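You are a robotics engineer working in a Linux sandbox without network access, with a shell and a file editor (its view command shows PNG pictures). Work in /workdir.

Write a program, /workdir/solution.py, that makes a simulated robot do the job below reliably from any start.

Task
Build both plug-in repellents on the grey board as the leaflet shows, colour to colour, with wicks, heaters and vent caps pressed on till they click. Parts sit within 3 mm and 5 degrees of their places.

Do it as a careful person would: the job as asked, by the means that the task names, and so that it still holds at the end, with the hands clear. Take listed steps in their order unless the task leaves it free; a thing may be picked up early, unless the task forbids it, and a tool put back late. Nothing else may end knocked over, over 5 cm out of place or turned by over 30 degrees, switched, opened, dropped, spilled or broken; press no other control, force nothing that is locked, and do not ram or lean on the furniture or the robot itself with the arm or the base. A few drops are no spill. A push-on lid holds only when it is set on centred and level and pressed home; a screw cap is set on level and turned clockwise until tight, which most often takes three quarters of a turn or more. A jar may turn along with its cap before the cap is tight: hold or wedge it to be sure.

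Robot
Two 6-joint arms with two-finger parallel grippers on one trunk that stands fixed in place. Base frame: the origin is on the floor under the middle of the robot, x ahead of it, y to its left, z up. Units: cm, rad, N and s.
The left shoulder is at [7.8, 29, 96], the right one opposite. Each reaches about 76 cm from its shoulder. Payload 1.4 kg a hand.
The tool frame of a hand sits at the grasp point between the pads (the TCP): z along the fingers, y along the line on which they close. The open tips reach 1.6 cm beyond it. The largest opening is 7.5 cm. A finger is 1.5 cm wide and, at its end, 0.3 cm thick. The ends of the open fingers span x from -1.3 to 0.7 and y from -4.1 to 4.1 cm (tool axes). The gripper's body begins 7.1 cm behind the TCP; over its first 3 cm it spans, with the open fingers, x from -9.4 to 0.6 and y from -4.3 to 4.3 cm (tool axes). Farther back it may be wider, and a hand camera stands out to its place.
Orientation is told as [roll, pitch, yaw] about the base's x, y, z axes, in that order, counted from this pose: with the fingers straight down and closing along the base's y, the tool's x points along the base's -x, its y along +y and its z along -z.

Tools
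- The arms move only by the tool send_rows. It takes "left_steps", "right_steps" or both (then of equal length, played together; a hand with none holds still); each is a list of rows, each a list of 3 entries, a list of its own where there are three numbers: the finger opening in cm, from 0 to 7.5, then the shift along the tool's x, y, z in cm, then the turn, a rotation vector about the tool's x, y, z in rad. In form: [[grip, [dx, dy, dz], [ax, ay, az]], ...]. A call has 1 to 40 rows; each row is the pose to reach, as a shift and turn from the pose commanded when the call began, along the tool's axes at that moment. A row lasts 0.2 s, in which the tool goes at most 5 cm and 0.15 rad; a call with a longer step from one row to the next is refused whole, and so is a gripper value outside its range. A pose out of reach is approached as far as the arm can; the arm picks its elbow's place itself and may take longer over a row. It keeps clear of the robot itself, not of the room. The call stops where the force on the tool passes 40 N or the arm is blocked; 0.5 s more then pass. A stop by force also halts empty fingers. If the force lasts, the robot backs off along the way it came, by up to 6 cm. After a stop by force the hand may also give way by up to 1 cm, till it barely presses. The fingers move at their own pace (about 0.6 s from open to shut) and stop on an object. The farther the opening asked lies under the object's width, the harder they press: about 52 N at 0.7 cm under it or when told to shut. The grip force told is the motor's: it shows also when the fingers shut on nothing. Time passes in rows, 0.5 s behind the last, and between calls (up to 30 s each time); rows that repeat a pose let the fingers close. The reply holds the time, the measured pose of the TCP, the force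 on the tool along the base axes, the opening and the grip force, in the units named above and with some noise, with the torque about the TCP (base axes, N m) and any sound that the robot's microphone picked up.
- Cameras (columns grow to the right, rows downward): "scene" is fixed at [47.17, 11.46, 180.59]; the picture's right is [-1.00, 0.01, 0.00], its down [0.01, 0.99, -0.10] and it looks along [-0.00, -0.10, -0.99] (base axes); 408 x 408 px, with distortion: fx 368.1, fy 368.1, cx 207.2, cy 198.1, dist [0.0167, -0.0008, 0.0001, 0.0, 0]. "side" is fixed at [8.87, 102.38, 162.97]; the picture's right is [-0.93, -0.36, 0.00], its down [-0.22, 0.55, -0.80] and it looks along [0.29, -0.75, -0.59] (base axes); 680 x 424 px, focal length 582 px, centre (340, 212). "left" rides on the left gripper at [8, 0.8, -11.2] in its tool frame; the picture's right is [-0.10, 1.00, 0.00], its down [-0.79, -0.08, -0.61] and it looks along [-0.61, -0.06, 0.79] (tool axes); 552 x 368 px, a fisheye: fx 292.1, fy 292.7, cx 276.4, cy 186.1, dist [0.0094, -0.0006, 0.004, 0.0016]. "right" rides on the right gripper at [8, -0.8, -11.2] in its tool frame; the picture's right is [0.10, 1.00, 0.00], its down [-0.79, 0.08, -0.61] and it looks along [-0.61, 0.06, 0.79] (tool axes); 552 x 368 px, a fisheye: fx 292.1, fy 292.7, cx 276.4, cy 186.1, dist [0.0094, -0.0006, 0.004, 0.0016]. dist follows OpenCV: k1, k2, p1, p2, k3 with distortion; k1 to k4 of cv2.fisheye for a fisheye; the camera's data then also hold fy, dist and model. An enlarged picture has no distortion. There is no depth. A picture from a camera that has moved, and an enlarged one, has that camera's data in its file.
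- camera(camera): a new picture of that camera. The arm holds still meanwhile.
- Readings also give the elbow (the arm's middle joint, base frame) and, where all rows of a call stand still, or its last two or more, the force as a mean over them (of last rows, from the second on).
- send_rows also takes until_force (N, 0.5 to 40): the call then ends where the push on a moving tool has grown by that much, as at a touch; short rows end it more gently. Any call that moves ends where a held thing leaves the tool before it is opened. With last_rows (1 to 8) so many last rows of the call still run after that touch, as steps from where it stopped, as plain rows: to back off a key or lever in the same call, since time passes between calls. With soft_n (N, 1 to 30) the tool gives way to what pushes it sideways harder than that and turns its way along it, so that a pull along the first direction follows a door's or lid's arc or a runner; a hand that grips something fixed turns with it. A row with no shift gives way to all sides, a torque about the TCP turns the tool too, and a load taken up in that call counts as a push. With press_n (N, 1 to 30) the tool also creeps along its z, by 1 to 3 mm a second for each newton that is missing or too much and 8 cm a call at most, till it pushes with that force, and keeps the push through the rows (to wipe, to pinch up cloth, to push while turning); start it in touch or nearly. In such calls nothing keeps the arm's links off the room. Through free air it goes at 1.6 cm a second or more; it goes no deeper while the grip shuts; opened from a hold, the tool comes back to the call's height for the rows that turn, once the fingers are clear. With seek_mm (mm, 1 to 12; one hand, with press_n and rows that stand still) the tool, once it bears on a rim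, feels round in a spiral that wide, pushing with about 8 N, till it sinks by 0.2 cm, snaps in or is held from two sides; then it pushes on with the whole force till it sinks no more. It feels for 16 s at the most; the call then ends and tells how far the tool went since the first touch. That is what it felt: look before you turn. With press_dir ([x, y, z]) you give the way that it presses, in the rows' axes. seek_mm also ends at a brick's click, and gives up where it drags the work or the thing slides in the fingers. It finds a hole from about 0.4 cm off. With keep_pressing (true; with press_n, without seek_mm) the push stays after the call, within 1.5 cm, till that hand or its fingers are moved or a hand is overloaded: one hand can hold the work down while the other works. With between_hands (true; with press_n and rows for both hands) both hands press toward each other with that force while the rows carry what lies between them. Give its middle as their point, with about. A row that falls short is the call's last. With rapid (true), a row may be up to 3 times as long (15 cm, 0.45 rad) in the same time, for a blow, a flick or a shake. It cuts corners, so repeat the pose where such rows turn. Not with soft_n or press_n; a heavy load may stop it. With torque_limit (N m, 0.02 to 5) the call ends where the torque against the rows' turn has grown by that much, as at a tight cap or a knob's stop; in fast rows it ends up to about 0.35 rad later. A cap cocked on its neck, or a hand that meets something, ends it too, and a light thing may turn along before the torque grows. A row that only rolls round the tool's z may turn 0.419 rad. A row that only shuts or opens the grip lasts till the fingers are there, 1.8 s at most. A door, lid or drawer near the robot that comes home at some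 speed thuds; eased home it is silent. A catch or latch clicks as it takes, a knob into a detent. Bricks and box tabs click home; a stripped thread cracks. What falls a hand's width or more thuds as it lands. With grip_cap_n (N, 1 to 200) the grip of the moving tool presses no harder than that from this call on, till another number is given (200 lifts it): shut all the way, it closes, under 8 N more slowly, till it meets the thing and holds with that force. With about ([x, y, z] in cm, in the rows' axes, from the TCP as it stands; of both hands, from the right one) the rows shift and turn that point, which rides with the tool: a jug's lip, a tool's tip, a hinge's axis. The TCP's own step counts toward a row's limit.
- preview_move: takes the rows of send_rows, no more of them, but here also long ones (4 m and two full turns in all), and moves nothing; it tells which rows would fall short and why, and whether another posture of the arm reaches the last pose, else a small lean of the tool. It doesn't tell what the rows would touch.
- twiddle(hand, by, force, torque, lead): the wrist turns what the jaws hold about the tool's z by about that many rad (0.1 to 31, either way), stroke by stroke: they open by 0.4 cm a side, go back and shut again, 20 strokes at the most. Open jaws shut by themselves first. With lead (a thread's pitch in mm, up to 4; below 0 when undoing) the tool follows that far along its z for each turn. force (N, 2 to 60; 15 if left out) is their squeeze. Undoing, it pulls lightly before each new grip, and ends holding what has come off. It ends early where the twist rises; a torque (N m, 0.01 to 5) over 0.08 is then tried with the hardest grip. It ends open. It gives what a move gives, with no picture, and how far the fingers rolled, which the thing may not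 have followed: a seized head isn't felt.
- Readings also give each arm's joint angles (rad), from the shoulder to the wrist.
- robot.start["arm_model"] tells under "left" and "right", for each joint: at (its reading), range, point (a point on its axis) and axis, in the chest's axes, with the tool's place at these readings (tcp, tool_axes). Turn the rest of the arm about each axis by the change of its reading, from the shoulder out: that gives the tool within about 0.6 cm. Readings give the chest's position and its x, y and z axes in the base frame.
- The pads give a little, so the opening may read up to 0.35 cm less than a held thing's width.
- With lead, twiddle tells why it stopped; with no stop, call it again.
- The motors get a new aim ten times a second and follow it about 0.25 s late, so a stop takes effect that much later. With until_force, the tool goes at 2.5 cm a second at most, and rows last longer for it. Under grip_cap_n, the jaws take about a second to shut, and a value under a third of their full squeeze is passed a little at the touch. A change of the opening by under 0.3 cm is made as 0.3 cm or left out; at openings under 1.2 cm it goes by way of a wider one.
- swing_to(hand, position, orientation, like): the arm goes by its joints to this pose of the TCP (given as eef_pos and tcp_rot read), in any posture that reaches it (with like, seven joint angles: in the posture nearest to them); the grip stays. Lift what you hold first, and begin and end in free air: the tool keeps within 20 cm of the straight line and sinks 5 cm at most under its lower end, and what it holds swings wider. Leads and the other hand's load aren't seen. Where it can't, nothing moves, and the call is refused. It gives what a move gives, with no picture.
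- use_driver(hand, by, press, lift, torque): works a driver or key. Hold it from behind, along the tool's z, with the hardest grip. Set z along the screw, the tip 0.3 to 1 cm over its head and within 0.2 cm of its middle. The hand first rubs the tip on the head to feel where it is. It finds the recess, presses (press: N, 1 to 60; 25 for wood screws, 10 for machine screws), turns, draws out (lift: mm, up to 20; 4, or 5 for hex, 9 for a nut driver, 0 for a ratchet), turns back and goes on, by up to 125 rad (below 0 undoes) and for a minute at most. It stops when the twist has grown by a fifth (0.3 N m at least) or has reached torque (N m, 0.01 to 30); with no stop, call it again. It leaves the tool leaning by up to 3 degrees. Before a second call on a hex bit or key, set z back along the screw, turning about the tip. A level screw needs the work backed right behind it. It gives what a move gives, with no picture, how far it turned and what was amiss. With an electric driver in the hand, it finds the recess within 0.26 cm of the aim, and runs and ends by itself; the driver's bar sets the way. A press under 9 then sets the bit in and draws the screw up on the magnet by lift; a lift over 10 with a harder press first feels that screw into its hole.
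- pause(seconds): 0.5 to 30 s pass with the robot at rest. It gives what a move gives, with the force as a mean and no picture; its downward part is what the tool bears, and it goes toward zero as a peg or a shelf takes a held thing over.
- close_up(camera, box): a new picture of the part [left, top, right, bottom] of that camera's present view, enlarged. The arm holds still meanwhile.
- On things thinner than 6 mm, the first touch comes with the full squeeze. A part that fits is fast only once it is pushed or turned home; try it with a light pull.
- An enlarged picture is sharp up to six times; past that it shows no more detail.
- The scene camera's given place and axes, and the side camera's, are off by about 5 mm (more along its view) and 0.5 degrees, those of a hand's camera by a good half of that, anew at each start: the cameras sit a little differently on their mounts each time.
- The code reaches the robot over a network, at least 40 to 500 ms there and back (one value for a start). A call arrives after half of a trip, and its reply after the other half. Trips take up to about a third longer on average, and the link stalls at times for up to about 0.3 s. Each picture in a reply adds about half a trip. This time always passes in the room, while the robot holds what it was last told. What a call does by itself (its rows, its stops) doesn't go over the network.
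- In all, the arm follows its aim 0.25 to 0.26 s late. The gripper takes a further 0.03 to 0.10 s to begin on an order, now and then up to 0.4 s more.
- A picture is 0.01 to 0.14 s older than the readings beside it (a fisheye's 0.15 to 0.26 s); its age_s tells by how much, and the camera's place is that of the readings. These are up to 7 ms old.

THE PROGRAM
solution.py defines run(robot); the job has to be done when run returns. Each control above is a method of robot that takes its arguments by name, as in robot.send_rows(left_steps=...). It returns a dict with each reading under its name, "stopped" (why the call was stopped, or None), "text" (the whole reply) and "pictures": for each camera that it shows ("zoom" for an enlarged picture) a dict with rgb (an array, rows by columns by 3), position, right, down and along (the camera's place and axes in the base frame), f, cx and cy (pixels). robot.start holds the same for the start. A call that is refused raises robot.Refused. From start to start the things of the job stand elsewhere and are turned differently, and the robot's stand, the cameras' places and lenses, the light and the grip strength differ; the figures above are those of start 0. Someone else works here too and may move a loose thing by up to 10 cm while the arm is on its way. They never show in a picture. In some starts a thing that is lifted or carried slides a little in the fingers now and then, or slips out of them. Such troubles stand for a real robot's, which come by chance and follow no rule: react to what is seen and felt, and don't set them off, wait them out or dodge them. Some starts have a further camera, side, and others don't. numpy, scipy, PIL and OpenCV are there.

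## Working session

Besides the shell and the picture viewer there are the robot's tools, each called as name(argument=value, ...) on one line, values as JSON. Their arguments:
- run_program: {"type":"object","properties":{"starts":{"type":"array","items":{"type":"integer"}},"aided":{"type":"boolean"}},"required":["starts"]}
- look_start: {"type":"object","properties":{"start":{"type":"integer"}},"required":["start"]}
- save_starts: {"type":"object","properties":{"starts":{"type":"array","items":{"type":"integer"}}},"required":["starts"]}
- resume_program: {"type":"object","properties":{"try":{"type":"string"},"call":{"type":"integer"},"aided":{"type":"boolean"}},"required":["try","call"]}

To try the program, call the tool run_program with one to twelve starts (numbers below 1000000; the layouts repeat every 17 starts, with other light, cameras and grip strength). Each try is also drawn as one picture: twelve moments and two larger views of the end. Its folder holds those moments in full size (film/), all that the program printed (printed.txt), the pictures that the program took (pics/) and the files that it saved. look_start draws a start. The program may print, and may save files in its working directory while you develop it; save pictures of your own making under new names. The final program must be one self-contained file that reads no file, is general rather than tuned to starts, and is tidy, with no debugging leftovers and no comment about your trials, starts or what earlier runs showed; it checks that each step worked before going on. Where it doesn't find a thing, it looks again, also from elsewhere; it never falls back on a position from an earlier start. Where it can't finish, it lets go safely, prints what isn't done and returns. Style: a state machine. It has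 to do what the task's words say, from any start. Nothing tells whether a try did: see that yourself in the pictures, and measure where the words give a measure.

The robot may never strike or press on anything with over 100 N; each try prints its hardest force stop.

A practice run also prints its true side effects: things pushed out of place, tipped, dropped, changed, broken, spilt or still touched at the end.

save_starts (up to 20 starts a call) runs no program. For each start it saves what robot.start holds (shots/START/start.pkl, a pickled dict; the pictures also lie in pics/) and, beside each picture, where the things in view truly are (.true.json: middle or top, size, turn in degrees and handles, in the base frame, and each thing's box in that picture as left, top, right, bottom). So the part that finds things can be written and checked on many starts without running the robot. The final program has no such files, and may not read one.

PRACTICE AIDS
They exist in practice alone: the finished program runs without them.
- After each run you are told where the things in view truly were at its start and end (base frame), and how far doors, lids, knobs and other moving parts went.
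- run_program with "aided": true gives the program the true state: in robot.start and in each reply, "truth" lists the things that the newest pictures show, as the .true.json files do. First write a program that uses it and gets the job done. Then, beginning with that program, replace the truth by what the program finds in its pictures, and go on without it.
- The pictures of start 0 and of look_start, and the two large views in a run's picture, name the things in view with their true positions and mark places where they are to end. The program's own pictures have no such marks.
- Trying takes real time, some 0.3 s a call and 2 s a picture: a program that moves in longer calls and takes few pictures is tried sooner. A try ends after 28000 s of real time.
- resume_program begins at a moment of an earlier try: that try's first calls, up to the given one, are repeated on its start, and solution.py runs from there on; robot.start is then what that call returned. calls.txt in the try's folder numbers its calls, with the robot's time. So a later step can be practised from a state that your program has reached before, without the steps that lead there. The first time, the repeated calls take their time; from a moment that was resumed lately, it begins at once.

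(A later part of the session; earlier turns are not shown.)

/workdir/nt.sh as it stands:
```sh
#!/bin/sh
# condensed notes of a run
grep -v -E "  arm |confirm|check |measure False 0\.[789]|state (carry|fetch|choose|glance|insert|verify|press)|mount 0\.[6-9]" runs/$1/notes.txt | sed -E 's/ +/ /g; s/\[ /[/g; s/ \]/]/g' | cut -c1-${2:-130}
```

run_program(starts=[2012,2013,2014,2015,2016,2017,2018,2019,2020,2021,2022,2023])

```text
start 2012: the program ran to its end; ended at 411 s after 226 calls; force stops 0; side effects: none; picture: runs/035_start2012/film.png
truly, at the start (base frame, cm): repellent board middle [54.0, 16.8, 77.2], turned -76.0 degrees; refill bottle middle [51.0, 46.0, 76.7], turned -59.0 degrees; refill bottle middle [53.9, -14.1, 76.7], turned -79.0 degrees; wick plug middle [40.8, 7.9, 75.1], turned 1.0 degrees; orange heater middle [53.0, 37.1, 79.7], turned -97.0 degrees; orange vent cap middle [37.7, 27.0, 74.8], turned -173.0 degrees; wick plug middle [64.6, -27.4, 75.1], turned -174.0 degrees; blue heater middle [56.1, -3.5, 79.7], turned -92.0 degrees; blue vent cap middle [41.3, -14.0, 74.8], turned -37.0 degrees; parts block middle [52.9, -3.4, 76.3], turned -92.0 degrees; parts block middle [49.8, 37.5, 76.3], turned -97.0 degrees; pink gift box lid flap middle [49.3, -45.2, 74.1], turned to 0.0 degrees (shut 90.0, open 0.0)
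truly, at the end (base frame, cm): repellent board middle [54.0, 16.8, 77.2], turned -76.0 degrees; refill bottle middle [50.8, 21.8, 77.9], turned -43.0 degrees; refill bottle middle [53.5, 11.1, 77.9], turned -75.0 degrees; wick plug middle [50.8, 21.8, 79.4], turned -116.0 degrees; orange heater middle [52.9, 22.2, 81.4], turned -76.0 degrees; orange vent cap middle [50.7, 21.7, 84.3], turned -160.0 degrees; wick plug middle [53.5, 11.1, 79.4], turned 178.0 degrees; blue heater middle [55.5, 11.6, 81.4], turned -77.0 degrees; blue vent cap middle [53.4, 11.1, 84.3], turned -5.0 degrees
truly, parts that move: pink gift box lid flap turns from 90 (shut) to 0 (open) degrees: 0 at the start, 0 to 0 on the way, 0 at the end; pink gift box lid turns from 90 (shut) to 0 (open) degrees: 0 at the start, 0 to 0 on the way, 0 at the end; pink gift box right lid wing turns from 90 (shut) to 0 (open) degrees: 0 at the start, 0 to 0 on the way, 0 at the end; pink gift box left lid wing turns from 90 (shut) to 0 (open) degrees: 0 at the start, 0 to 0 on the way, 0 at the end; pink gift box right back ear turns from 90 (shut) to 0 (open) degrees: 0 at the start, 0 to 0 on the way, 0 at the end; pink gift box back wall turns from 90 (shut) to 0 (open) degrees: -0 at the start, -0 to -0 on the way, -0 at the end
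Trouble: the wick slipped in the fingers
Both repellents are built.

start 2013: the program ran to its end; ended at 381 s after 229 calls; force stops 0; side effects: none; picture: runs/035_start2013/film.png
truly, at the start (base frame, cm): repellent board middle [57.3, 0.4, 77.2], turned -77.0 degrees; refill bottle middle [50.4, 32.8, 76.7], turned -42.0 degrees; refill bottle middle [42.8, -10.5, 76.7], turned -66.0 degrees; wick plug middle [42.6, 3.8, 75.1], turned -122.0 degrees; orange heater middle [57.5, 19.0, 79.7], turned -90.0 degrees; orange vent cap middle [66.1, 33.0, 74.8], turned -25.0 degrees; wick plug middle [44.7, -26.0, 75.1], turned 145.0 degrees; blue heater middle [61.9, -19.6, 79.7], turned -80.0 degrees; blue vent cap middle [55.0, -31.0, 74.8], turned -93.0 degrees; parts block middle [58.8, -20.1, 76.3], turned -80.0 degrees; parts block middle [54.3, 19.1, 76.3], turned -90.0 degrees
truly, at the end (base frame, cm): repellent board middle [57.3, 0.4, 77.2], turned -77.0 degrees; refill bottle middle [54.2, 5.4, 77.9], turned -38.0 degrees; refill bottle middle [56.7, -5.4, 77.9], turned -78.0 degrees; wick plug middle [54.2, 5.4, 79.4], turned 173.0 degrees; orange heater middle [56.3, 5.9, 81.4], turned -77.0 degrees; orange vent cap middle [54.2, 5.4, 84.3], turned -46.0 degrees; wick plug middle [56.7, -5.4, 79.4], turned 97.0 degrees; blue heater middle [58.8, -4.9, 81.4], turned -77.0 degrees; blue vent cap middle [56.6, -5.4, 84.3], turned -71.0 degrees
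truly, parts that move: pink gift box lid flap turns from 90 (shut) to 0 (open) degrees: 0 at the start, 0 to 0 on the way, 0 at the end; pink gift box left lid wing turns from 90 (shut) to 0 (open) degrees: 0 at the start, 0 to 0 on the way, 0 at the end; pink gift box lid turns from 90 (shut) to 0 (open) degrees: 0 at the start, 0 to 0 on the way, 0 at the end; pink gift box right lid wing turns from 90 (shut) to 0 (open) degrees: 0 at the start, 0 to 0 on the way, 0 at the end
Both repellents are built.

start 2014: the program ran to its end; ended at 539 s after 239 calls; force stops 0; side effects: none; picture: runs/035_start2014/film.png
truly, at the start (base frame, cm): repellent board middle [47.7, 7.8, 77.2], turned 132.0 degrees; refill bottle middle [61.7, 20.9, 76.7], turned 22.0 degrees; refill bottle middle [46.9, -27.1, 76.7], turned 153.0 degrees; wick plug middle [58.6, 31.3, 75.1], turned 7.0 degrees; orange heater middle [74.5, 22.7, 79.7], turned -137.0 degrees; orange vent cap middle [75.6, 43.5, 74.8], turned 86.0 degrees; wick plug middle [64.6, 12.6, 75.1], turned -161.0 degrees; blue heater middle [43.6, -7.9, 79.7], turned -133.0 degrees; blue vent cap middle [29.4, 5.0, 74.8], turned 145.0 degrees; parts block middle [41.3, -5.7, 76.3], turned -133.0 degrees; pink gift box lid flap middle [10.0, -31.5, 74.1], turned to 0.0 degrees (shut 90.0, open 0.0); pink gift box lid middle [3.7, -37.7, 74.1], turned to 0.0 degrees (shut 90.0, open 0.0)
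truly, at the end (base frame, cm): repellent board middle [47.7, 7.8, 77.2], turned 132.0 degrees; refill bottle middle [45.6, 13.2, 77.9], turned -87.0 degrees; refill bottle middle [52.9, 5.0, 77.9], turned 168.0 degrees; wick plug middle [52.9, 5.0, 79.4], turned 80.0 degrees; orange heater middle [51.2, 3.5, 81.4], turned 131.0 degrees; orange vent cap middle [52.9, 5.0, 84.3], turned 55.0 degrees; wick plug middle [45.6, 13.2, 79.4], turned 23.0 degrees; blue heater middle [43.9, 11.8, 81.4], turned 131.0 degrees; blue vent cap middle [45.5, 13.2, 84.3], turned 177.0 degrees; leaflet middle [11.4, -65.1, 87.3], turned -135.0 degrees; pink gift box right back ear middle [5.1, -52.3, 74.1], turned to 0.0 degrees (shut 90.0, open 0.0); pink gift box right lid wing middle [11.2, -44.8, 74.1], turned to 0.0 degrees (shut 90.0, open 0.0); pink gift box right side middle [-1.8, -59.2, 74.1], turned to 0.0 degrees (shut 90.0, open 0.0); pink gift box back wall middle [-2.9, -44.3, 74.1], turned to -0.0 degrees (shut 90.0, open 0.0); pink gift box lid middle [3.7, -37.7, 74.1], turned to 0.0 degrees (shut 90.0, open 0.0); pink gift box middle [-9.8, -51.2, 74.1], turned -45.0 degrees
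truly, parts that move: pink gift box lid flap turns from 90 (shut) to 0 (open) degrees: 0 at the start, 0 to 0 on the way, 0 at the end; pink gift box lid turns from 90 (shut) to 0 (open) degrees: 0 at the start, 0 to 0 on the way, 0 at the end; pink gift box right lid wing turns from 90 (shut) to 0 (open) degrees: 0 at the start, 0 to 0 on the way, 0 at the end; pink gift box right back ear turns from 90 (shut) to 0 (open) degrees: 0 at the start, 0 to 0 on the way, 0 at the end; pink gift box right side turns from 90 (shut) to 0 (open) degrees: 0 at the start, 0 to 0 on the way, 0 at the end; pink gift box back wall turns from 90 (shut) to 0 (open) degrees: -0 at the start, -0 to -0 on the way, -0 at the end
Both repellents are built.

start 2015: the program ran to its end; ended at 462 s after 237 calls; force stops 0; side effects: none; picture: runs/035_start2015/film.png
truly, at the start (base frame, cm): repellent board middle [47.6, 0.5, 77.2], turned -79.0 degrees; refill bottle middle [32.4, 30.7, 76.7], turned 143.0 degrees; refill bottle middle [71.8, -27.9, 76.7], turned -148.0 degrees; wick plug middle [60.3, 30.2, 75.1], turned -111.0 degrees; orange heater middle [49.5, 24.1, 79.7], turned -75.0 degrees; orange vent cap middle [51.8, 38.8, 74.8], turned -121.0 degrees; wick plug middle [46.1, -37.7, 75.1], turned 163.0 degrees; blue heater middle [46.1, -20.8, 79.7], turned -114.0 degrees; blue vent cap middle [34.4, -7.5, 74.8], turned 54.0 degrees; parts block middle [43.2, -19.5, 76.3], turned -114.0 degrees; parts block middle [46.4, 23.2, 76.3], turned -75.0 degrees; leaflet middle [69.0, -2.1, 87.3], turned -92.0 degrees
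truly, at the end (base frame, cm): repellent board middle [47.6, 0.5, 77.2], turned -79.0 degrees; refill bottle middle [44.7, 5.5, 77.9], turned 104.0 degrees; refill bottle middle [46.8, -5.2, 77.9], turned -169.0 degrees; wick plug middle [44.7, 5.5, 79.4], turned 123.0 degrees; orange heater middle [46.8, 6.0, 81.4], turned -79.0 degrees; orange vent cap middle [44.6, 5.6, 84.3], turned -165.0 degrees; wick plug middle [46.8, -5.2, 79.4], turned 106.0 degrees; blue heater middle [48.9, -4.9, 81.4], turned -79.0 degrees; blue vent cap middle [46.7, -5.3, 84.3], turned 5.0 degrees
truly, parts that move: pink gift box lid flap turns from 90 (shut) to 0 (open) degrees: 0 at the start, 0 to 0 on the way, 0 at the end; pink gift box right lid wing turns from 90 (shut) to 0 (open) degrees: 0 at the start, 0 to 0 on the way, 0 at the end; pink gift box lid turns from 90 (shut) to 0 (open) degrees: 0 at the start, 0 to 0 on the way, 0 at the end; pink gift box left lid wing turns from 90 (shut) to 0 (open) degrees: 0 at the start, 0 to 0 on the way, 0 at the end; pink gift box back wall turns from 90 (shut) to 0 (open) degrees: -0 at the start, -0 to -0 on the way, -0 at the end; pink gift box right back ear turns from 90 (shut) to 0 (open) degrees: 0 at the start, 0 to 0 on the way, 0 at the end; pink gift box left back ear turns from 90 (shut) to 0 (open) degrees: 0 at the start, 0 to 0 on the way, 0 at the end
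Both repellents are built.

start 2016: the program ran to its end; ended at 525 s after 270 calls; force stops 0; side effects: none; picture: runs/035_start2016/film.png
truly, at the start (base frame, cm): repellent board middle [51.3, 12.4, 77.2], turned -16.0 degrees; refill bottle middle [56.5, 28.1, 76.7], turned 113.0 degrees; refill bottle middle [42.9, -30.4, 76.7], turned -34.0 degrees; wick plug middle [63.2, 34.5, 75.1], turned -173.0 degrees; orange heater middle [71.2, 19.5, 79.7], turned -142.0 degrees; orange vent cap middle [76.3, 30.8, 74.8], turned 162.0 degrees; wick plug middle [33.8, -19.4, 75.1], turned 98.0 degrees; blue heater middle [39.6, -6.1, 79.7], turned -119.0 degrees; blue vent cap middle [22.1, -10.8, 74.8], turned 58.0 degrees; parts block middle [36.8, -4.5, 76.3], turned -119.0 degrees; pink gift box lid flap middle [10.0, -31.5, 74.1], turned to 0.0 degrees (shut 90.0, open 0.0); leaflet middle [68.2, -8.7, 87.3], turned -136.0 degrees; pink gift box right lid wing middle [11.2, -44.8, 74.1], turned to 0.0 degrees (shut 90.0, open 0.0)
truly, at the end (base frame, cm): repellent board middle [51.3, 12.4, 77.2], turned -16.0 degrees; refill bottle middle [56.2, 9.1, 77.9], turned -123.0 degrees; refill bottle middle [45.6, 12.1, 77.9], turned 50.0 degrees; wick plug middle [56.2, 9.1, 79.4], turned 29.0 degrees; orange heater middle [46.1, 14.2, 81.4], turned -16.0 degrees; orange vent cap middle [45.5, 12.1, 84.3], turned 153.0 degrees; wick plug middle [45.6, 12.1, 79.4], turned -66.0 degrees; blue heater middle [56.8, 11.1, 81.4], turned -14.0 degrees; blue vent cap middle [56.2, 9.0, 84.3], turned -75.0 degrees; leaflet middle [11.4, -65.1, 87.3], turned -135.0 degrees; pink gift box right back ear middle [5.1, -52.3, 74.1], turned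 to 0.0 degrees (shut 90.0, open 0.0); pink gift box right lid wing middle [11.2, -44.8, 74.1], turned to 0.0 degrees (shut 90.0, open 0.0); pink gift box back wall middle [-2.8, -44.3, 74.1], turned to -0.0 degrees (shut 90.0, open 0.0); pink gift box right side middle [-1.8, -59.2, 74.1], turned to 0.0 degrees (shut 90.0, open 0.0); pink gift box lid middle [3.7, -37.7, 74.1], turned to 0.0 degrees (shut 90.0, open 0.0); pink gift box middle [-9.8, -51.2, 74.1], turned -45.0 degrees
truly, parts that move: pink gift box lid flap turns from 90 (shut) to 0 (open) degrees: 0 at the start, 0 to 0 on the way, 0 at the end; pink gift box right lid wing turns from 90 (shut) to 0 (open) degrees: 0 at the start, 0 to 0 on the way, 0 at the end; pink gift box right back ear turns from 90 (shut) to 0 (open) degrees: 0 at the start, 0 to 0 on the way, 0 at the end; pink gift box right side turns from 90 (shut) to 0 (open) degrees: 0 at the start, 0 to 0 on the way, 0 at the end; pink gift box right front ear turns from 90 (shut) to 0 (open) degrees: -0 at the start, -0 to -0 on the way, -0 at the end; pink gift box lid turns from 90 (shut) to 0 (open) degrees: 0 at the start, 0 to 0 on the way, 0 at the end; pink gift box back wall turns from 90 (shut) to 0 (open) degrees: -0 at the start, -0 to -0 on the way, -0 at the end
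Trouble: the wick slipped in the fingers
Both repellents are built.

start 2017: the program ran to its end; ended at 1173 s after 481 calls; force stops 0; side effects: none; picture: runs/035_start2017/film.png
truly, at the start (base frame, cm): repellent board middle [49.8, 13.5, 77.2], turned 117.0 degrees; refill bottle middle [71.1, 29.4, 76.7], turned -127.0 degrees; refill bottle middle [47.0, -23.2, 76.7], turned -6.0 degrees; wick plug middle [77.5, 21.1, 75.1], turned 134.0 degrees; orange heater middle [69.7, 17.3, 79.7], turned -141.0 degrees; orange vent cap middle [72.3, 39.1, 74.8], turned -130.0 degrees; wick plug middle [26.9, 3.2, 75.1], turned 131.0 degrees; blue heater middle [38.5, -3.1, 79.7], turned -126.0 degrees; blue vent cap middle [30.2, -11.2, 74.8], turned 94.0 degrees; parts block middle [35.9, -1.3, 76.3], turned -126.0 degrees; pink gift box lid flap middle [10.0, -31.5, 74.1], turned to 0.0 degrees (shut 90.0, open 0.0)
truly, at the end (base frame, cm): repellent board middle [49.8, 13.5, 77.2], turned 117.0 degrees; refill bottle middle [54.0, 9.5, 77.9], turned -173.0 degrees; refill bottle middle [49.1, 19.2, 77.9], turned -2.0 degrees; wick plug middle [54.0, 9.5, 79.4], turned -119.0 degrees; orange heater middle [52.1, 8.5, 81.4], turned 117.0 degrees; orange vent cap middle [72.3, 39.1, 74.8], turned -130.0 degrees; wick plug middle [49.1, 19.2, 79.4], turned 133.0 degrees; blue heater middle [42.6, 4.2, 76.6], turned 45.0 degrees; blue vent cap middle [30.2, -11.2, 74.8], turned 94.0 degrees; leaflet middle [11.4, -65.1, 87.3], turned -135.0 degrees; pink gift box right back ear middle [5.1, -52.3, 74.1], turned to 0.0 degrees (shut 90.0, open 0.0); pink gift box right lid wing middle [11.2, -44.8, 74.1], turned to 0.0 degrees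 (shut 90.0, open 0.0); pink gift box back wall middle [-2.9, -44.3, 74.1], turned to -0.0 degrees (shut 90.0, open 0.0); pink gift box lid middle [3.7, -37.7, 74.1], turned to 0.0 degrees (shut 90.0, open 0.0); pink gift box right side middle [-1.8, -59.2, 74.1], turned to 0.0 degrees (shut 90.0, open 0.0); pink gift box middle [-9.8, -51.2, 74.1], turned -45.0 degrees
truly, parts that move: pink gift box lid flap turns from 90 (shut) to 0 (open) degrees: 0 at the start, 0 to 0 on the way, 0 at the end; pink gift box right lid wing turns from 90 (shut) to 0 (open) degrees: 0 at the start, 0 to 0 on the way, 0 at the end; pink gift box right side turns from 90 (shut) to 0 (open) degrees: 0 at the start, 0 to 0 on the way, 0 at the end; pink gift box front wall turns from 90 (shut) to 0 (open) degrees: -0 at the start, -0 to -0 on the way, -0 at the end; pink gift box right back ear turns from 90 (shut) to 0 (open) degrees: 0 at the start, 0 to 0 on the way, 0 at the end; pink gift box back wall turns from 90 (shut) to 0 (open) degrees: -0 at the start, -0 to -0 on the way, -0 at the end; pink gift box lid turns from 90 (shut) to 0 (open) degrees: 0 at the start, 0 to 0 on the way, 0 at the end
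Trouble: the wick is not where it was
Trouble: the heater slipped in the fingers
Not done: blue heater, orange cap, blue cap

start 2018: the program ran to its end; ended at 443 s after 227 calls; force stops 0; side effects: none; picture: runs/035_start2018/film.png
truly, at the start (base frame, cm): repellent board middle [55.4, 6.8, 77.2], turned -85.0 degrees; refill bottle middle [57.9, 33.6, 76.7], turned 113.0 degrees; refill bottle middle [36.6, -13.5, 76.7], turned -46.0 degrees; wick plug middle [38.0, 4.9, 75.1], turned -155.0 degrees; orange heater middle [56.4, 24.2, 79.7], turned -95.0 degrees; orange vent cap middle [36.6, 34.2, 74.8], turned -58.0 degrees; wick plug middle [41.6, -5.0, 75.1], turned -20.0 degrees; blue heater middle [55.2, -14.0, 79.7], turned -88.0 degrees; blue vent cap middle [39.7, -31.0, 74.8], turned 148.0 degrees; parts block middle [52.0, -14.1, 76.3], turned -88.0 degrees; parts block middle [53.2, 24.5, 76.3], turned -95.0 degrees; pink gift box lid flap middle [49.3, -55.2, 74.1], turned to 0.0 degrees (shut 90.0, open 0.0)
truly, at the end (base frame, cm): repellent board middle [55.4, 6.8, 77.2], turned -85.0 degrees; refill bottle middle [53.0, 12.2, 77.9], turned 133.0 degrees; refill bottle middle [52.3, -0.7, 78.2], turned -58.0 degrees; wick plug middle [38.0, 4.9, 75.1], turned -155.0 degrees; orange heater middle [56.4, 24.2, 79.7], turned -95.0 degrees; orange vent cap middle [36.6, 34.2, 74.8], turned -58.0 degrees; wick plug middle [41.6, -5.0, 75.1], turned -20.0 degrees; blue heater middle [55.4, -17.3, 79.7], turned -87.0 degrees; blue vent cap middle [39.7, -31.0, 74.8], turned 148.0 degrees
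truly, parts that move: pink gift box lid flap turns from 90 (shut) to 0 (open) degrees: 0 at the start, 0 to 0 on the way, 0 at the end
Trouble: the bottle slipped in the fingers
Trouble: the bottle does not sit on its place
Trouble: the bottle slipped in the fingers
Trouble: the bottle does not sit on its place
Trouble: the bottle is not where it was
Trouble: the bottle is not where it was
Trouble: the bottle is not where it was
Not done: blue bottle, orange wick, blue wick, orange heater, blue heater, orange cap, blue cap

start 2019: the program ran to its end; ended at 508 s after 241 calls; force stops 0; side effects: none; picture: runs/035_start2019/film.png
truly, at the start (base frame, cm): repellent board middle [53.9, 5.1, 77.2], turned -137.0 degrees; refill bottle middle [47.0, 20.3, 76.7], turned -162.0 degrees; refill bottle middle [44.4, -26.5, 76.7], turned -156.0 degrees; wick plug middle [42.3, 8.4, 75.1], turned 21.0 degrees; orange heater middle [69.8, 20.2, 79.7], turned -144.0 degrees; orange vent cap middle [80.5, 33.4, 74.8], turned 148.0 degrees; wick plug middle [32.5, -14.0, 75.1], turned 19.0 degrees; blue heater middle [44.0, -7.2, 79.7], turned -135.0 degrees; blue vent cap middle [29.8, -3.7, 74.8], turned 153.0 degrees; parts block middle [41.7, -4.9, 76.3], turned -135.0 degrees; pink gift box lid flap middle [10.0, -31.5, 74.1], turned to 0.0 degrees (shut 90.0, open 0.0); pink gift box right lid wing middle [11.2, -44.8, 74.1], turned to 0.0 degrees (shut 90.0, open 0.0)
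truly, at the end (base frame, cm): repellent board middle [53.8, 5.1, 77.2], turned -137.0 degrees; refill bottle middle [56.6, 10.3, 77.9], turned 159.0 degrees; refill bottle middle [48.6, 2.8, 77.9], turned 5.0 degrees; wick plug middle [48.6, 2.8, 79.4], turned 152.0 degrees; orange heater middle [58.0, 8.7, 81.4], turned -136.0 degrees; orange vent cap middle [56.5, 10.3, 84.3], turned 124.0 degrees; wick plug middle [56.6, 10.3, 79.4], turned 139.0 degrees; blue heater middle [50.0, 1.1, 81.4], turned -136.0 degrees; blue vent cap middle [48.5, 2.7, 84.3], turned -170.0 degrees; leaflet middle [11.4, -65.1, 87.3], turned -135.0 degrees; pink gift box right back ear middle [5.1, -52.3, 74.1], turned to 0.0 degrees (shut 90.0, open 0.0); pink gift box right lid wing middle [11.2, -44.8, 74.1], turned to 0.0 degrees (shut 90.0, open 0.0); pink gift box right side middle [-1.8, -59.2, 74.1], turned to 0.0 degrees (shut 90.0, open 0.0); pink gift box back wall middle [-2.9, -44.3, 74.1], turned to -0.0 degrees (shut 90.0, open 0.0); pink gift box lid middle [3.7, -37.7, 74.1], turned to 0.0 degrees (shut 90.0, open 0.0); pink gift box middle [-9.8, -51.2, 74.1], turned -45.0 degrees
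truly, parts that move: pink gift box lid flap turns from 90 (shut) to 0 (open) degrees: 0 at the start, 0 to 0 on the way, 0 at the end; pink gift box right lid wing turns from 90 (shut) to 0 (open) degrees: 0 at the start, 0 to 0 on the way, 0 at the end; pink gift box front wall turns from 90 (shut) to 0 (open) degrees: -0 at the start, -0 to -0 on the way, -0 at the end; pink gift box left side turns from 90 (shut) to 0 (open) degrees: 0 at the start, 0 to 0 on the way, 0 at the end; pink gift box wall top turns from 90 (shut) to 0 (open) degrees: -0 at the start, -0 to -0 on the way, -0 at the end; pink gift box right back ear turns from 90 (shut) to 0 (open) degrees: 0 at the start, 0 to 0 on the way, 0 at the end; pink gift box right side turns from 90 (shut) to 0 (open) degrees: 0 at the start, 0 to 0 on the way, 0 at the end; pink gift box back wall turns from 90 (shut) to 0 (open) degrees: -0 at the start, -0 to -0 on the way, -0 at the end
Trouble: the bottle is not where it was
Both repellents are built.

start 2020: the program ran to its end; ended at 466 s after 244 calls; force stops 0; side effects: none; picture: runs/035_start2020/film.png
truly, at the start (base frame, cm): repellent board middle [54.6, 7.8, 77.2], turned -90.0 degrees; refill bottle middle [51.6, 33.6, 76.7], turned -178.0 degrees; refill bottle middle [52.3, -28.1, 76.7], turned -141.0 degrees; wick plug middle [61.9, 31.8, 75.1], turned 152.0 degrees; orange heater middle [50.7, 24.0, 79.7], turned -94.0 degrees; orange vent cap middle [65.5, 40.4, 74.8], turned -58.0 degrees; wick plug middle [41.0, 3.6, 75.1], turned 73.0 degrees; blue heater middle [56.2, -14.3, 79.7], turned -87.0 degrees; blue vent cap middle [39.4, -9.6, 74.8], turned -30.0 degrees; parts block middle [53.0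, -14.4, 76.3], turned -87.0 degrees; parts block middle [47.5, 24.2, 76.3], turned -94.0 degrees
truly, at the end (base frame, cm): repellent board middle [54.6, 7.8, 77.2], turned -90.0 degrees; refill bottle middle [52.6, 13.4, 77.9], turned -166.0 degrees; refill bottle middle [52.6, 2.2, 77.9], turned -129.0 degrees; wick plug middle [52.6, 13.4, 79.4], turned -154.0 degrees; orange heater middle [54.8, 13.3, 81.4], turned -90.0 degrees; orange vent cap middle [52.6, 13.3, 84.3], turned -84.0 degrees; wick plug middle [52.6, 2.2, 79.4], turned 165.0 degrees; blue heater middle [54.8, 2.3, 81.4], turned -90.0 degrees; blue vent cap middle [52.6, 2.2, 84.3], turned -9.0 degrees
truly, parts that move: pink gift box lid flap turns from 90 (shut) to 0 (open) degrees: 0 at the start, 0 to 0 on the way, 0 at the end; pink gift box lid turns from 90 (shut) to 0 (open) degrees: 0 at the start, 0 to 0 on the way, 0 at the end; pink gift box right lid wing turns from 90 (shut) to 0 (open) degrees: 0 at the start, 0 to 0 on the way, 0 at the end; pink gift box left lid wing turns from 90 (shut) to 0 (open) degrees: 0 at the start, 0 to 0 on the way, 0 at the end
Trouble: the heater does not sit on its place
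Both repellents are built.

start 2021: the program ran to its end; ended at 419 s after 240 calls; force stops 0; side effects: none; picture: runs/035_start2021/film.png
truly, at the start (base frame, cm): repellent board middle [45.2, 4.1, 77.2], turned -95.0 degrees; refill bottle middle [32.3, 37.0, 76.7], turned -166.0 degrees; refill bottle middle [41.4, -22.1, 76.7], turned 104.0 degrees; wick plug middle [48.0, 33.8, 75.1], turned 147.0 degrees; orange heater middle [45.9, 24.8, 79.7], turned -97.0 degrees; orange vent cap middle [29.2, 28.9, 74.8], turned -109.0 degrees; wick plug middle [47.3, -29.5, 75.1], turned 90.0 degrees; blue heater middle [47.3, -14.5, 79.7], turned -89.0 degrees; blue vent cap middle [31.8, -4.7, 74.8], turned 24.0 degrees; parts block middle [44.1, -14.6, 76.3], turned -89.0 degrees; parts block middle [42.7, 25.2, 76.3], turned -97.0 degrees; leaflet middle [63.9, 5.0, 87.3], turned -90.0 degrees
truly, at the end (base frame, cm): repellent board middle [45.2, 4.1, 77.2], turned -95.0 degrees; refill bottle middle [43.7, 9.8, 77.9], turned 136.0 degrees; refill bottle middle [42.7, -1.1, 77.9], turned 40.0 degrees; wick plug middle [42.7, -1.1, 79.4], turned 124.0 degrees; orange heater middle [45.9, 9.7, 81.4], turned -96.0 degrees; orange vent cap middle [43.7, 9.9, 84.3], turned 131.0 degrees; wick plug middle [43.7, 9.8, 79.4], turned 151.0 degrees; blue heater middle [44.9, -1.4, 81.4], turned -95.0 degrees; blue vent cap middle [42.7, -1.2, 84.3], turned -39.0 degrees; pink gift box left lid wing middle [29.0, -63.8, 74.1], turned to 0.0 degrees (shut 90.0, open 0.0)
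truly, parts that move: pink gift box left lid wing turns from 90 (shut) to 0 (open) degrees: 0 at the start, 0 to 0 on the way, 0 at the end; pink gift box lid flap turns from 90 (shut) to 0 (open) degrees: 0 at the start, 0 to 0 on the way, 0 at the end; pink gift box lid turns from 90 (shut) to 0 (open) degrees: 0 at the start, 0 to 0 on the way, 0 at the end; pink gift box right lid wing turns from 90 (shut) to 0 (open) degrees: 0 at the start, 0 to 0 on the way, 0 at the end; pink gift box right back ear turns from 90 (shut) to 0 (open) degrees: 0 at the start, 0 to 0 on the way, 0 at the end
Trouble: the wick slipped in the fingers
Trouble: the heater slipped in the fingers
Trouble: the heater slipped in the fingers
Both repellents are built.

start 2022: the program ran to its end; ended at 465 s after 224 calls; force stops 0; side effects: none; picture: runs/035_start2022/film.png
truly, at the start (base frame, cm): repellent board middle [47.9, 16.9, 77.2], turned -3.0 degrees; refill bottle middle [43.2, 48.6, 76.7], turned -122.0 degrees; refill bottle middle [55.6, -23.8, 76.7], turned 116.0 degrees; wick plug middle [41.9, 4.5, 75.1], turned 75.0 degrees; orange heater middle [59.0, 34.1, 79.7], turned -63.0 degrees; orange vent cap middle [67.8, 44.7, 74.8], turned 151.0 degrees; wick plug middle [53.2, -16.0, 75.1], turned -111.0 degrees; blue heater middle [61.4, -3.8, 79.7], turned -114.0 degrees; blue vent cap middle [42.2, -13.9, 74.8], turned 177.0 degrees; parts block middle [58.5, -2.5, 76.3], turned -114.0 degrees; parts block middle [56.1, 32.6, 76.3], turned -63.0 degrees
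truly, at the end (base frame, cm): repellent board middle [47.9, 16.9, 77.2], turned -3.0 degrees; refill bottle middle [53.3, 14.5, 77.9], turned 124.0 degrees; refill bottle middle [42.2, 15.3, 77.9], turned -177.0 degrees; wick plug middle [42.2, 15.3, 79.4], turned -64.0 degrees; orange heater middle [42.4, 17.4, 81.4], turned -4.0 degrees; orange vent cap middle [42.2, 15.2, 84.3], turned 112.0 degrees; wick plug middle [53.3, 14.5, 79.4], turned -88.0 degrees; blue heater middle [53.4, 16.8, 81.4], turned -3.0 degrees; blue vent cap middle [53.3, 14.6, 84.3], turned -142.0 degrees
truly, parts that move: pink gift box lid flap turns from 90 (shut) to 0 (open) degrees: 0 at the start, 0 to 0 on the way, 0 at the end; pink gift box lid turns from 90 (shut) to 0 (open) degrees: 0 at the start, 0 to 0 on the way, 0 at the end; pink gift box left lid wing turns from 90 (shut) to 0 (open) degrees: 0 at the start, 0 to 0 on the way, 0 at the end; pink gift box right lid wing turns from 90 (shut) to 0 (open) degrees: 0 at the start, 0 to 0 on the way, 0 at the end; pink gift box back wall turns from 90 (shut) to 0 (open) degrees: -0 at the start, -0 to -0 on the way, -0 at the end
Both repellents are built.

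start 2023: the program ran to its end; ended at 474 s after 253 calls; force stops 0; side effects: none; picture: runs/035_start2023/film.png
truly, at the start (base frame, cm): repellent board middle [53.1, 6.1, 77.2], turned 105.0 degrees; refill bottle middle [43.9, 37.7, 76.7], turned -81.0 degrees; refill bottle middle [65.3, -25.0, 76.7], turned -135.0 degrees; wick plug middle [37.1, 22.2, 75.1], turned -18.0 degrees; orange heater middle [55.6, 24.0, 79.7], turned -84.0 degrees; orange vent cap middle [37.3, 32.3, 74.8], turned -55.0 degrees; wick plug middle [37.1, 14.0, 75.1], turned 23.0 degrees; blue heater middle [51.2, -16.5, 79.7], turned -98.0 degrees; blue vent cap middle [39.3, 5.6, 74.8], turned 43.0 degrees; parts block middle [48.0, -16.0, 76.3], turned -98.0 degrees; parts block middle [52.4, 23.7, 76.3], turned -84.0 degrees
truly, at the end (base frame, cm): repellent board middle [53.1, 6.1, 77.2], turned 105.0 degrees; refill bottle middle [53.6, 11.9, 77.9], turned -85.0 degrees; refill bottle middle [56.5, 1.3, 77.9], turned -125.0 degrees; wick plug middle [56.5, 1.3, 79.4], turned -142.0 degrees; orange heater middle [54.3, 0.7, 81.4], turned 105.0 degrees; orange vent cap middle [56.4, 1.3, 84.3], turned -92.0 degrees; wick plug middle [53.6, 11.9, 79.4], turned -8.0 degrees; blue heater middle [51.4, 11.3, 81.4], turned 105.0 degrees; blue vent cap middle [53.6, 11.9, 84.3], turned 69.0 degrees
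truly, parts that move: pink gift box lid flap turns from 90 (shut) to 0 (open) degrees: 0 at the start, 0 to 0 on the way, 0 at the end; pink gift box right lid wing turns from 90 (shut) to 0 (open) degrees: 0 at the start, 0 to 0 on the way, 0 at the end; pink gift box lid turns from 90 (shut) to 0 (open) degrees: 0 at the start, 0 to 0 on the way, 0 at the end
Trouble: the wick slipped in the fingers
Both repellents are built.
```

```bash
cd /workdir; sed -E 's/ +/ /g; s/\[ /[/g; s/ \]/]/g' runs/035_start2018/notes.txt | grep -v -E "  arm |check (board|block|heater|cap|wick)|mount 0" | sed -n '/choose (.bottle., .blue/,$p' | cut -c1-150 | head -130
```

```text
[32 50s 184] choose ('bottle', 'blue') [35.69 -13.34 76.7] [0.7] ('left', 3.5, True)
[32 50s 184] state fetch
[34 55s 194] sight bottle False 0.87 [0.33 -0.05 0.36] [-1.43 -0.62 0.01] [0.03 -0.01 1.]
[34 55s 194] arm left [-0.33 0.79 -0.97] [4.77 0.76 0.06] q [-0.98 0.81 1.3 0.54 -0.03 -0.11] [3.53 -1.42 0.75]
[36 58s 199] down None [0.08 0.02 -0.11] [-0.9 0.3 0.8]
[37 60s 205] gripped 3.42 29.5 [-0.04 -0.01 0.13]
[38 61s 211] state carry
[39 64s 224] TROUBLE the bottle slipped in the fingers
[39 64s 224] state recover
[41 66s 229] state verify
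[42 66s 231] sight board False 0.89 [-0.26 0.24 -0.21] [1.41 0.81 0.01] [-0.03 -0.01 1.]
[42 66s 231] arm left [-0.83 0.6 -0.58] [2.87 1.53 0.] q [-0.58 0.97 0.74 0.97 -0.23 -0.62] [3.36 -1.44 0.64]
[42 66s 231] measure False 0.31
[42 66s 231] measure False 0.14
[42 66s 232] measure False 0.15
[42 66s 232] measure False 0.4
[42 66s 233] measure False 0.16
[43 66s 239] measure True 0.27
[43 66s 239] measure True 0.11
[43 66s 240] measure True 0.14
[43 66s 240] measure True 0.32
[43 66s 240] measure True 0.12
[43 66s 240] seated [-0. -0. 0.32] [0. 0. 0.] 0.0
[43 66s 240] TROUBLE the bottle does not sit on its place
[43 66s 240] state recover
[44 71s 246] state survey
[47 77s 263] confirm bottle 0.73 0.35 [52.91 -9.37 76.7] [-0. 0. 1.]
[47 77s 263] confirm bottle 0.73 0.35 [52.91 -9.37 76.7] [-0. 0. 1.]
[47 77s 263] confirm bottle 0.5 0.14 [51.77 -7.91 75.77] [-1. 0. -0.]
[48 77s 268] confirm bottle 0.5 0.13 [51.86 -7.77 75.77] [-1. 0. 0.]
[48 77s 269] confirm bottle 0.44 0.07 [51.92 -8.38 75.77] [-1. -0. 0.]
[48 77s 269] confirm bottle 0.73 0.35 [52.89 -9.38 76.7] [-0. 0. 1.]
[48 77s 269] confirm bottle 0.5 0.13 [51.86 -7.77 75.77] [-1. 0. 0.]
[52 77s 288] confirm bottle 0.81 0.1 [51.34 -8.03 76.7] [-0. -0. 1.]
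[52 77s 288] confirm bottle 0.81 0.1 [51.34 -8.03 76.7] [-0. -0. 1.]
[52 77s 289] confirm bottle 0.51 0.12 [50.21 -6.59 75.77] [-1. 0. 0.]
[53 77s 292] confirm bottle 0.51 0.12 [50.19 -6.53 75.77] [-1. 0. 0.]
[53 77s 293] confirm bottle 0.43 0.07 [50.37 -6.96 75.77] [-1. -0. -0.]
[53 77s 293] confirm bottle 0.79 0.12 [51.41 -8.15 76.7] [0. 0. 1.]
[53 77s 293] confirm bottle 0.51 0.12 [50.19 -6.54 75.77] [-1. 0. -0.]
[54 77s 297] confirm bottle 0.49 0.1 [50.21 -8.65 75.77] [-1. -0. -0.]
[54 77s 298] confirm bottle 0.48 0.08 [50.63 -8.51 75.77] [-1. 0. 0.]
[54 77s 298] confirm bottle 0.81 0.12 [51.24 -8. 76.7] [0. -0. 1.]
[54 77s 298] confirm bottle 0.51 0.11 [50.28 -6.6 75.77] [-1. 0. -0.]
[56 77s 309] confirm bottle 0.48 0.11 [43.38 23.97 79.79] [-0.29 -0.2 0.94]
[56 77s 309] confirm bottle 0.48 0.11 [43.38 23.97 79.79] [-0.29 -0.2 0.94]
[56 77s 309] confirm bottle 0.38 0.11 [41.03 26.25 80.47] [-1. -0. -0.]
[57 77s 312] confirm bottle 0.47 0.12 [43.45 24. 80.02] [-0.39 -0. 0.92]
[57 77s 312] confirm bottle 0.47 0.1 [43.86 26.35 79.87] [-0.3 0.1 0.95]
[57 77s 312] confirm bottle 0.37 0.13 [40.84 24.41 80.47] [-1. 0. -0.]
[58 77s 315] confirm bottle 0.4 0.16 [61.77 24.87 80.47] [-1. -0. 0.]
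[58 77s 315] confirm bottle 0.37 0.17 [61.42 24.86 80.47] [-1. 0. 0.]
[58 77s 315] confirm bottle 0.36 0.05 [67.05 24.9 81.4] [0. 0. 1.]
[58 77s 315] confirm bottle 0.4 0.17 [61.77 24.87 80.47] [-1. -0. 0.]
[59 77s 318] confirm bottle 0.39 0.17 [53.5 13.13 80.47] [-1. -0. 0.]
[59 77s 318] confirm bottle 0.39 0.21 [53.83 13.53 80.47] [-1. 0. -0.]
[59 77s 318] confirm bottle 0.41 0.75 [51.09 12.55 81.4] [0. -0. 1.]
[59 77s 319] confirm bottle 0.43 0.16 [53.86 11.35 81.48] [-1. 0.04 0.09]
[61 77s 329] confirm bottle 0.57 0.17 [53.4 11.73 81.16] [-0.95 -0.31 0.01]
[61 77s 330] confirm bottle 0.54 0.2 [53.03 12. 81.51] [-0.92 -0.01 0.4]
[61 77s 330] confirm bottle 0.51 0.32 [50.64 12.74 80.79] [-0.39 0.19 0.9]
[61 77s 331] confirm bottle 0.57 0.17 [53.4 11.73 81.16] [-0.95 -0.31 0.01]
[62 77s 335] confirm bottle 0.51 0.33 [50.64 12.73 80.79] [-0.39 0.19 0.9]
[62 77s 336] confirm bottle 0.51 0.33 [50.64 12.73 80.79] [-0.39 0.19 0.9]
[62 77s 336] confirm bottle 0.57 0.19 [53.49 11.66 81.16] [-0.95 -0.31 0.01]
[63 77s 340] confirm bottle 0.4 0.17 [65.82 4.58 82.17] [-1. -0. -0.]
[63 77s 340] confirm bottle 0.4 0.21 [66.02 4.73 82.17] [-1. -0. 0.]
[63 77s 340] confirm bottle 0.38 0.24 [66.37 6.81 83.1] [0. 0. 1.]
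[63 77s 340] confirm bottle 0.4 0.17 [66.53 4.62 82.17] [-1. 0. -0.]
[64 77s 343] confirm bottle 0.39 0.22 [66.41 6.75 83.1] [0. 0. 1.]
[64 77s 343] confirm bottle 0.39 0.22 [66.41 6.75 83.1] [0. 0. 1.]
[64 77s 343] confirm bottle 0.4 0.15 [66.57 4.55 82.17] [-1. 0. -0.]
[64 77s 343] state choose
[64 77s 344] choose ('bottle', 'blue') [52.89 -9.38 76.7] [3.3] ('left', 1.55, True)
[64 77s 344] state fetch
[66 109s 374] sight bottle True 0.77 [0.01 0.1 0.31] [89.66 -155.86 2.33] [0.03 0. -1.]
[66 109s 374] arm left [-0.58 0.53 -1.18] [2.78 1.08 0.31] q [-0.64 1.03 0.85 0.61 0.26 0.31] [3.26 -1.39 0.76]
[66 109s 374] state choose
[66 109s 375] choose ('bottle', 'blue') [52.9 -9.28 76.72] [None] None
[66 109s 375] state make_room
[66 109s 376] drag right 2.2 [51.04 -14.08 76.35] [0.11 -3.5 0.]
[70 135s 433] sight block False 0.79 [1.59 0.39 0.69] [1.11 -3.52 -3.] [0.02 -0.06 1.]
[70 135s 433] arm right [-1.18 -0.27 -0.18] [-1.02 3.55 0.] q [0.39 0.58 1.64 0.68 0.09 0.35] [3.24 -0.37 -0.01]
[72 137s 439] sight block False 0.96 [0.01 0.17 -0.] [0.19 -0.06 0.06] [0. -0. 1.]
[72 137s 439] arm right [-1.17 -0.43 -0.26] [-1.24 3.6 0.02] q [0.4 0.59 1.68 0.56 0.11 0.4] [3.36 -0.24 -0.09]
[74 139s 445] down None [-0.05 -0.03 -0.01] [-0.4 -0.3 -0.1]
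[76 143s 468] shoved [0.25 -2.92 -0.04] [-0.1 1.7 3.1] 5.98 None
[77 144s 476] shoved [0.18 -3.68 -0.05] [-1. 1.5 -0.2] 5.98 None
[79 146s 484] state survey
[82 152s 501] confirm block 0.74 0.88 [51.2 -17.43 76.35] [0. 0. 1.]
[83 152s 503] confirm heater 0.85 0.93 [54.44 -17.29 79.7] [-0. -0. 1.]
[83 152s 503] check bottle 0.71 [0. 0. 0.]
[83 152s 503] state choose
[83 152s 506] choose ('bottle', 'blue') [52.9 -9.28 76.72] [15.5] ('right', 3.5, False)
[83 152s 506] state fetch
[85 164s 530] sight bottle False 0.98 [-0.19 0.23 0.97] [0.82 -0.34 0.02] [0.02 -0.01 -1.]
[85 164s 530] arm right [-0.36 -0.68 -1.15] [-3. 3.49 -0.07] q [0.71 1.06 1.05 0.98 0.74 -1.55] [3.65 -0.63 -0.78]
[87 166s 536] down None [-0.04 -0.06 -0.08] [-0.4 0.7 0.9]
[88 168s 541] gripped 3.44 30.0 [0.01 0.04 0.14]
[89 170s 550] state carry
[90 174s 573] state set_down
[91 174s 577] measure True 0.7
[91 174s 577] held [-0.08 -0.01 0.12] [-0.08 1.46 -0.01]
[93 179s 596] set down [0.41 0.41 -0.99] [-0.62 -0.19 1.77]
[95 182s 603] state choose
[95 182s 604] choose ('bottle', 'blue') [37.42 -12.59 75.77] [4.7] ('left', 1.55, True)
[95 182s 604] state fetch
[98 194s 631] sight bottle False 0.92 [0.14 0.03 0.11] [0.05 -0.03 2.03] [1. 0. 0.]
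[98 194s 631] arm left [-0.71 0.47 -1.02] [2.52 0.75 -0.18] q [-0.69 0.96 1.12 0.85 0.79 1.31] [3.18 -1.38 0.87]
[101 198s 640] down None [0. -0.01 -0.1] [-0.2 -0.2 0.3]
[102 200s 645] gripped 1.5 31.3 [0.07 -0.02 0.06]
[103 201s 653] state carry
[104 206s 674] TROUBLE the bottle slipped in the fingers
[104 206s 674] state recover
[106 208s 679] state verify
[107 208s 681] sight board False 0.83 [-0.3 0.01 -0.25] [0.23 0.58 0.28] [-0. -0.01 1.]
[107 208s 681] arm left [-0.41 0.31 -0.23] [3.26 0.65 -0.49] q [-0.82 1.02 0.85 1.08 -0.75 1.77] [3.05 -1.49 0.6]
[107 208s 682] measure False 0.31
[107 208s 682] measure False 0.27
[107 208s 682] measure False 0.15
[107 208s 683] measure False 0.19
[107 208s 683] measure False 0.33
[108 208s 691] measure True 0.2
[108 208s 691] measure True 0.18
[108 208s 692] measure True 0.15
[108 208s 693] measure True 0.24
[108 208s 693] measure True 0.18
[108 208s 693] seated [-0. -0. 0.32] [0. 0. 0.] 0.0
[108 208s 693] TROUBLE the bottle does not sit on its place
[108 208s 693] state recover
```

```bash
cd /workdir && ./nt.sh 035_start2017 150 | sed -n '/heater slipped/,$p' | head -60; ./nt.sh 035_start2017 150 | grep -B12 'heater slipped'
```

```text
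[183 465s 1671] TROUBLE the heater slipped in the fingers
[183 465s 1671] state recover
[185 468s 1678] state survey
[188 474s 1708] choose ('heater', 'orange') [66.22 18.45 79.7] [4.3, None] ('left', 3.0, True)
[190 487s 1740] sight heater False 0.92 [0.39 -0.38 -0.19] [0.21 0.36 0.73] [0. -0.01 1.]
[192 492s 1749] down None [-0.02 0.08 -0.08] [-0.2 -1.1 0.3]
[193 494s 1758] gripped 2.88 30.3 [-0.08 0.01 0.26]
[196 500s 1798] sight board False 0.77 [-0.46 -0.06 -0.12] [-0.16 0.61 0.15] [0. 0.01 1.]
[196 500s 1799] held [0.27 -0.06 -0.35] [2.31 1.65 2.55]
[196 500s 1799] align [0.47 -0.45 4.82] 1.01
[198 504s 1818] sight board False 0.81 [-0.01 0.02 0.02] [0.03 0.01 0.09] [0. 0. 1.]
[198 504s 1819] held [0.01 -0.01 -0.] [0.34 -0.01 0.2]
[198 504s 1819] align [-0.02 -0.12 2.99] 0.18
[199 508s 1835] lowered False [-0.04 -0.29 0.02] [-0.2 2.4 3.2]
[203 515s 1860] sight board False 0.83 [0.02 0.1 0.07] [0.21 -0.09 -0.31] [0. -0. 1.]
[203 515s 1860] seated [-0.04 -0.01 0.03] [1.99 0.99 0.22] 0.15
[205 520s 1875] touch [0.06 -0.03 0.2] [-0.11 -0.17 5.68]
[206 522s 1888] push 19 [-1.32 0.6 15.89] [50.17 7.92 84.53] False
[207 524s 1899] HEARD snap
[207 524s 1899] push 29 [1.14 -0.73 27.24] [49.78 8.16 84.01] True
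[208 526s 1907] eased [0.02 -0.03 0.13] [-2.6 0.1 3.1]
[210 528s 1918] sight board False 0.82 [0.11 0.23 0.02] [0.04 -0.04 0.3] [0. -0. 1.]
[210 528s 1918] seated [-0.02 -0.01 0.03] [-0.27 0.15 0.21] 0.05
[211 528s 1922] choose ('heater', 'blue') [42.67 4.62 76.6] [None] None
[211 528s 1922] state make_room
[211 528s 1923] drag left 2.4 [36.05 -1. 76.35] [-2.87 2. 0.]
[213 535s 1938] sight block False 1.0 [-0.24 -0.06 0.07] [-0.57 -0.64 -0.74] [-0. -0.01 1.]
[215 539s 1947] down None [-0.01 0.03 0.01] [-0.4 -0.2 0.4]
[217 544s 1966] shoved [-2.17 1.62 -0.06] [1.4 -2.6 -0.3] 5.98 None
[218 545s 1974] shoved [-2.89 2.04 -0.03] [1.5 -0.5 0.5] 5.98 None
[220 549s 1984] state survey
[223 556s 2009] choose ('heater', 'blue') [42.67 4.62 76.6] [None] None
[223 556s 2009] state make_room
[223 556s 2010] drag left 2.4 [33.14 1.2 76.35] [0.05 -0.18 0.]
[225 566s 2036] sight block False 1.0 [-0.08 0.01 -0.13] [0.12 -0.05 0.22] [0. 0. 1.]
[227 570s 2045] down None [-0.1 0.03 -0.05] [-0.2 0.8 0.5]
[229 573s 2057] shoved [0.06 -0.08 -0.13] [-3. 2.3 0.6] 5.98 None
[230 574s 2062] shoved [0.16 -0.2 0.04] [-0.8 1.3 -1.] 5.98 None
[232 578s 2072] state survey
[235 584s 2096] choose ('heater', 'blue') [42.67 4.62 76.6] [None] None
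[235 584s 2096] state make_room
[235 584s 2096] drag left 2.4 [33.3 1.02 76.35] [-0.1 0. 0.]
[237 595s 2121] sight block False 1.0 [0.14 0.13 0.01] [-0.02 0.05 0.56] [-0. 0. 1.]
[239 599s 2130] down None [-0.01 0.04 0.12] [-0.2 -0.6 0.7]
[241 602s 2142] shoved [-0. -0.03 0.03] [0.8 -1.6 2.1] 5.98 None
[242 603s 2148] shoved [-0.03 -0.08 0.01] [-1.7 1.9 0.5] 5.98 None
[244 606s 2157] state survey
[247 613s 2179] choose ('heater', 'blue') [42.67 4.62 76.6] [None] None
[247 613s 2179] state make_room
[247 613s 2180] drag left 2.4 [33.37 1.09 76.35] [-0.2 -0.1 0.]
[249 624s 2203] sight block False 1.0 [-0.01 -0.01 0.02] [0.04 0.02 0.47] [-0. 0. 1.]
[251 628s 2212] down None [-0.02 -0.05 -0.08] [-0.2 0.2 0.7]
[253 631s 2224] shoved [0.02 -0.19 -0.1] [1.1 -2.6 2.1] 5.98 None
[254 632s 2230] shoved [-0.17 -0.03 -0.04] [-0.8 0.3 -3.5] 5.98 None
[256 636s 2239] state survey
[259 642s 2261] choose ('heater', 'blue') [42.67 4.62 76.6] [None] None
[259 642s 2261] state make_room
[259 642s 2262] drag left 2.4 [33.2 1.37 76.35] [-0.05 -0.4 0.]
[261 653s 2283] sight block False 1.0 [0.05 0.01 -0.03] [-0.02 0.01 0.48] [-0. 0. 1.]
[264 658s 2294] down None [0.09 0.02 -0.06] [0.1 -0.4 0.2]
[166 428s 1550] sight board False 0.81 [-0.09 0.1 -0.1] [-0.1 0.58 -0.21] [0. 0.01 1.]
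[166 428s 1550] seated [-0.05 -0.11 0.71] [-5.83 -1.61 -0.] 0.63
[170 439s 1583] touch [-0.19 0.07 0.01] [0.93 0.12 2.75]
[171 441s 1592] HEARD snap
[171 441s 1592] push 19 [-0.32 0.5 20.77] [53.84 10.28 82.4] True
[172 443s 1599] eased [-0.2 0.04 -0.1] [-0.8 0.1 5.6]
[174 445s 1611] sight board False 0.81 [-0.03 -0.12 0.06] [-0.02 -0.02 -0.14] [-0. 0. 1.]
[174 445s 1611] seated [0.1 0.09 -0.02] [-0.32 0.42 -0.] 0.18
[175 445s 1616] choose ('heater', 'blue') [38.69 -2.81 79.7] [4.4, 4.2] ('left', 3.0, True)
[177 452s 1633] sight heater False 0.93 [-0.03 0.29 0.24] [-0.31 -0.91 -0.17] [-0. 0.02 1.]
[180 458s 1646] down None [0.08 -0.13 -0.01] [-0.6 1.1 0.4]
[181 460s 1652] gripped 2.88 30.6 [-0.01 -0.06 0.11]
[183 465s 1671] TROUBLE the heater slipped in the fingers
```

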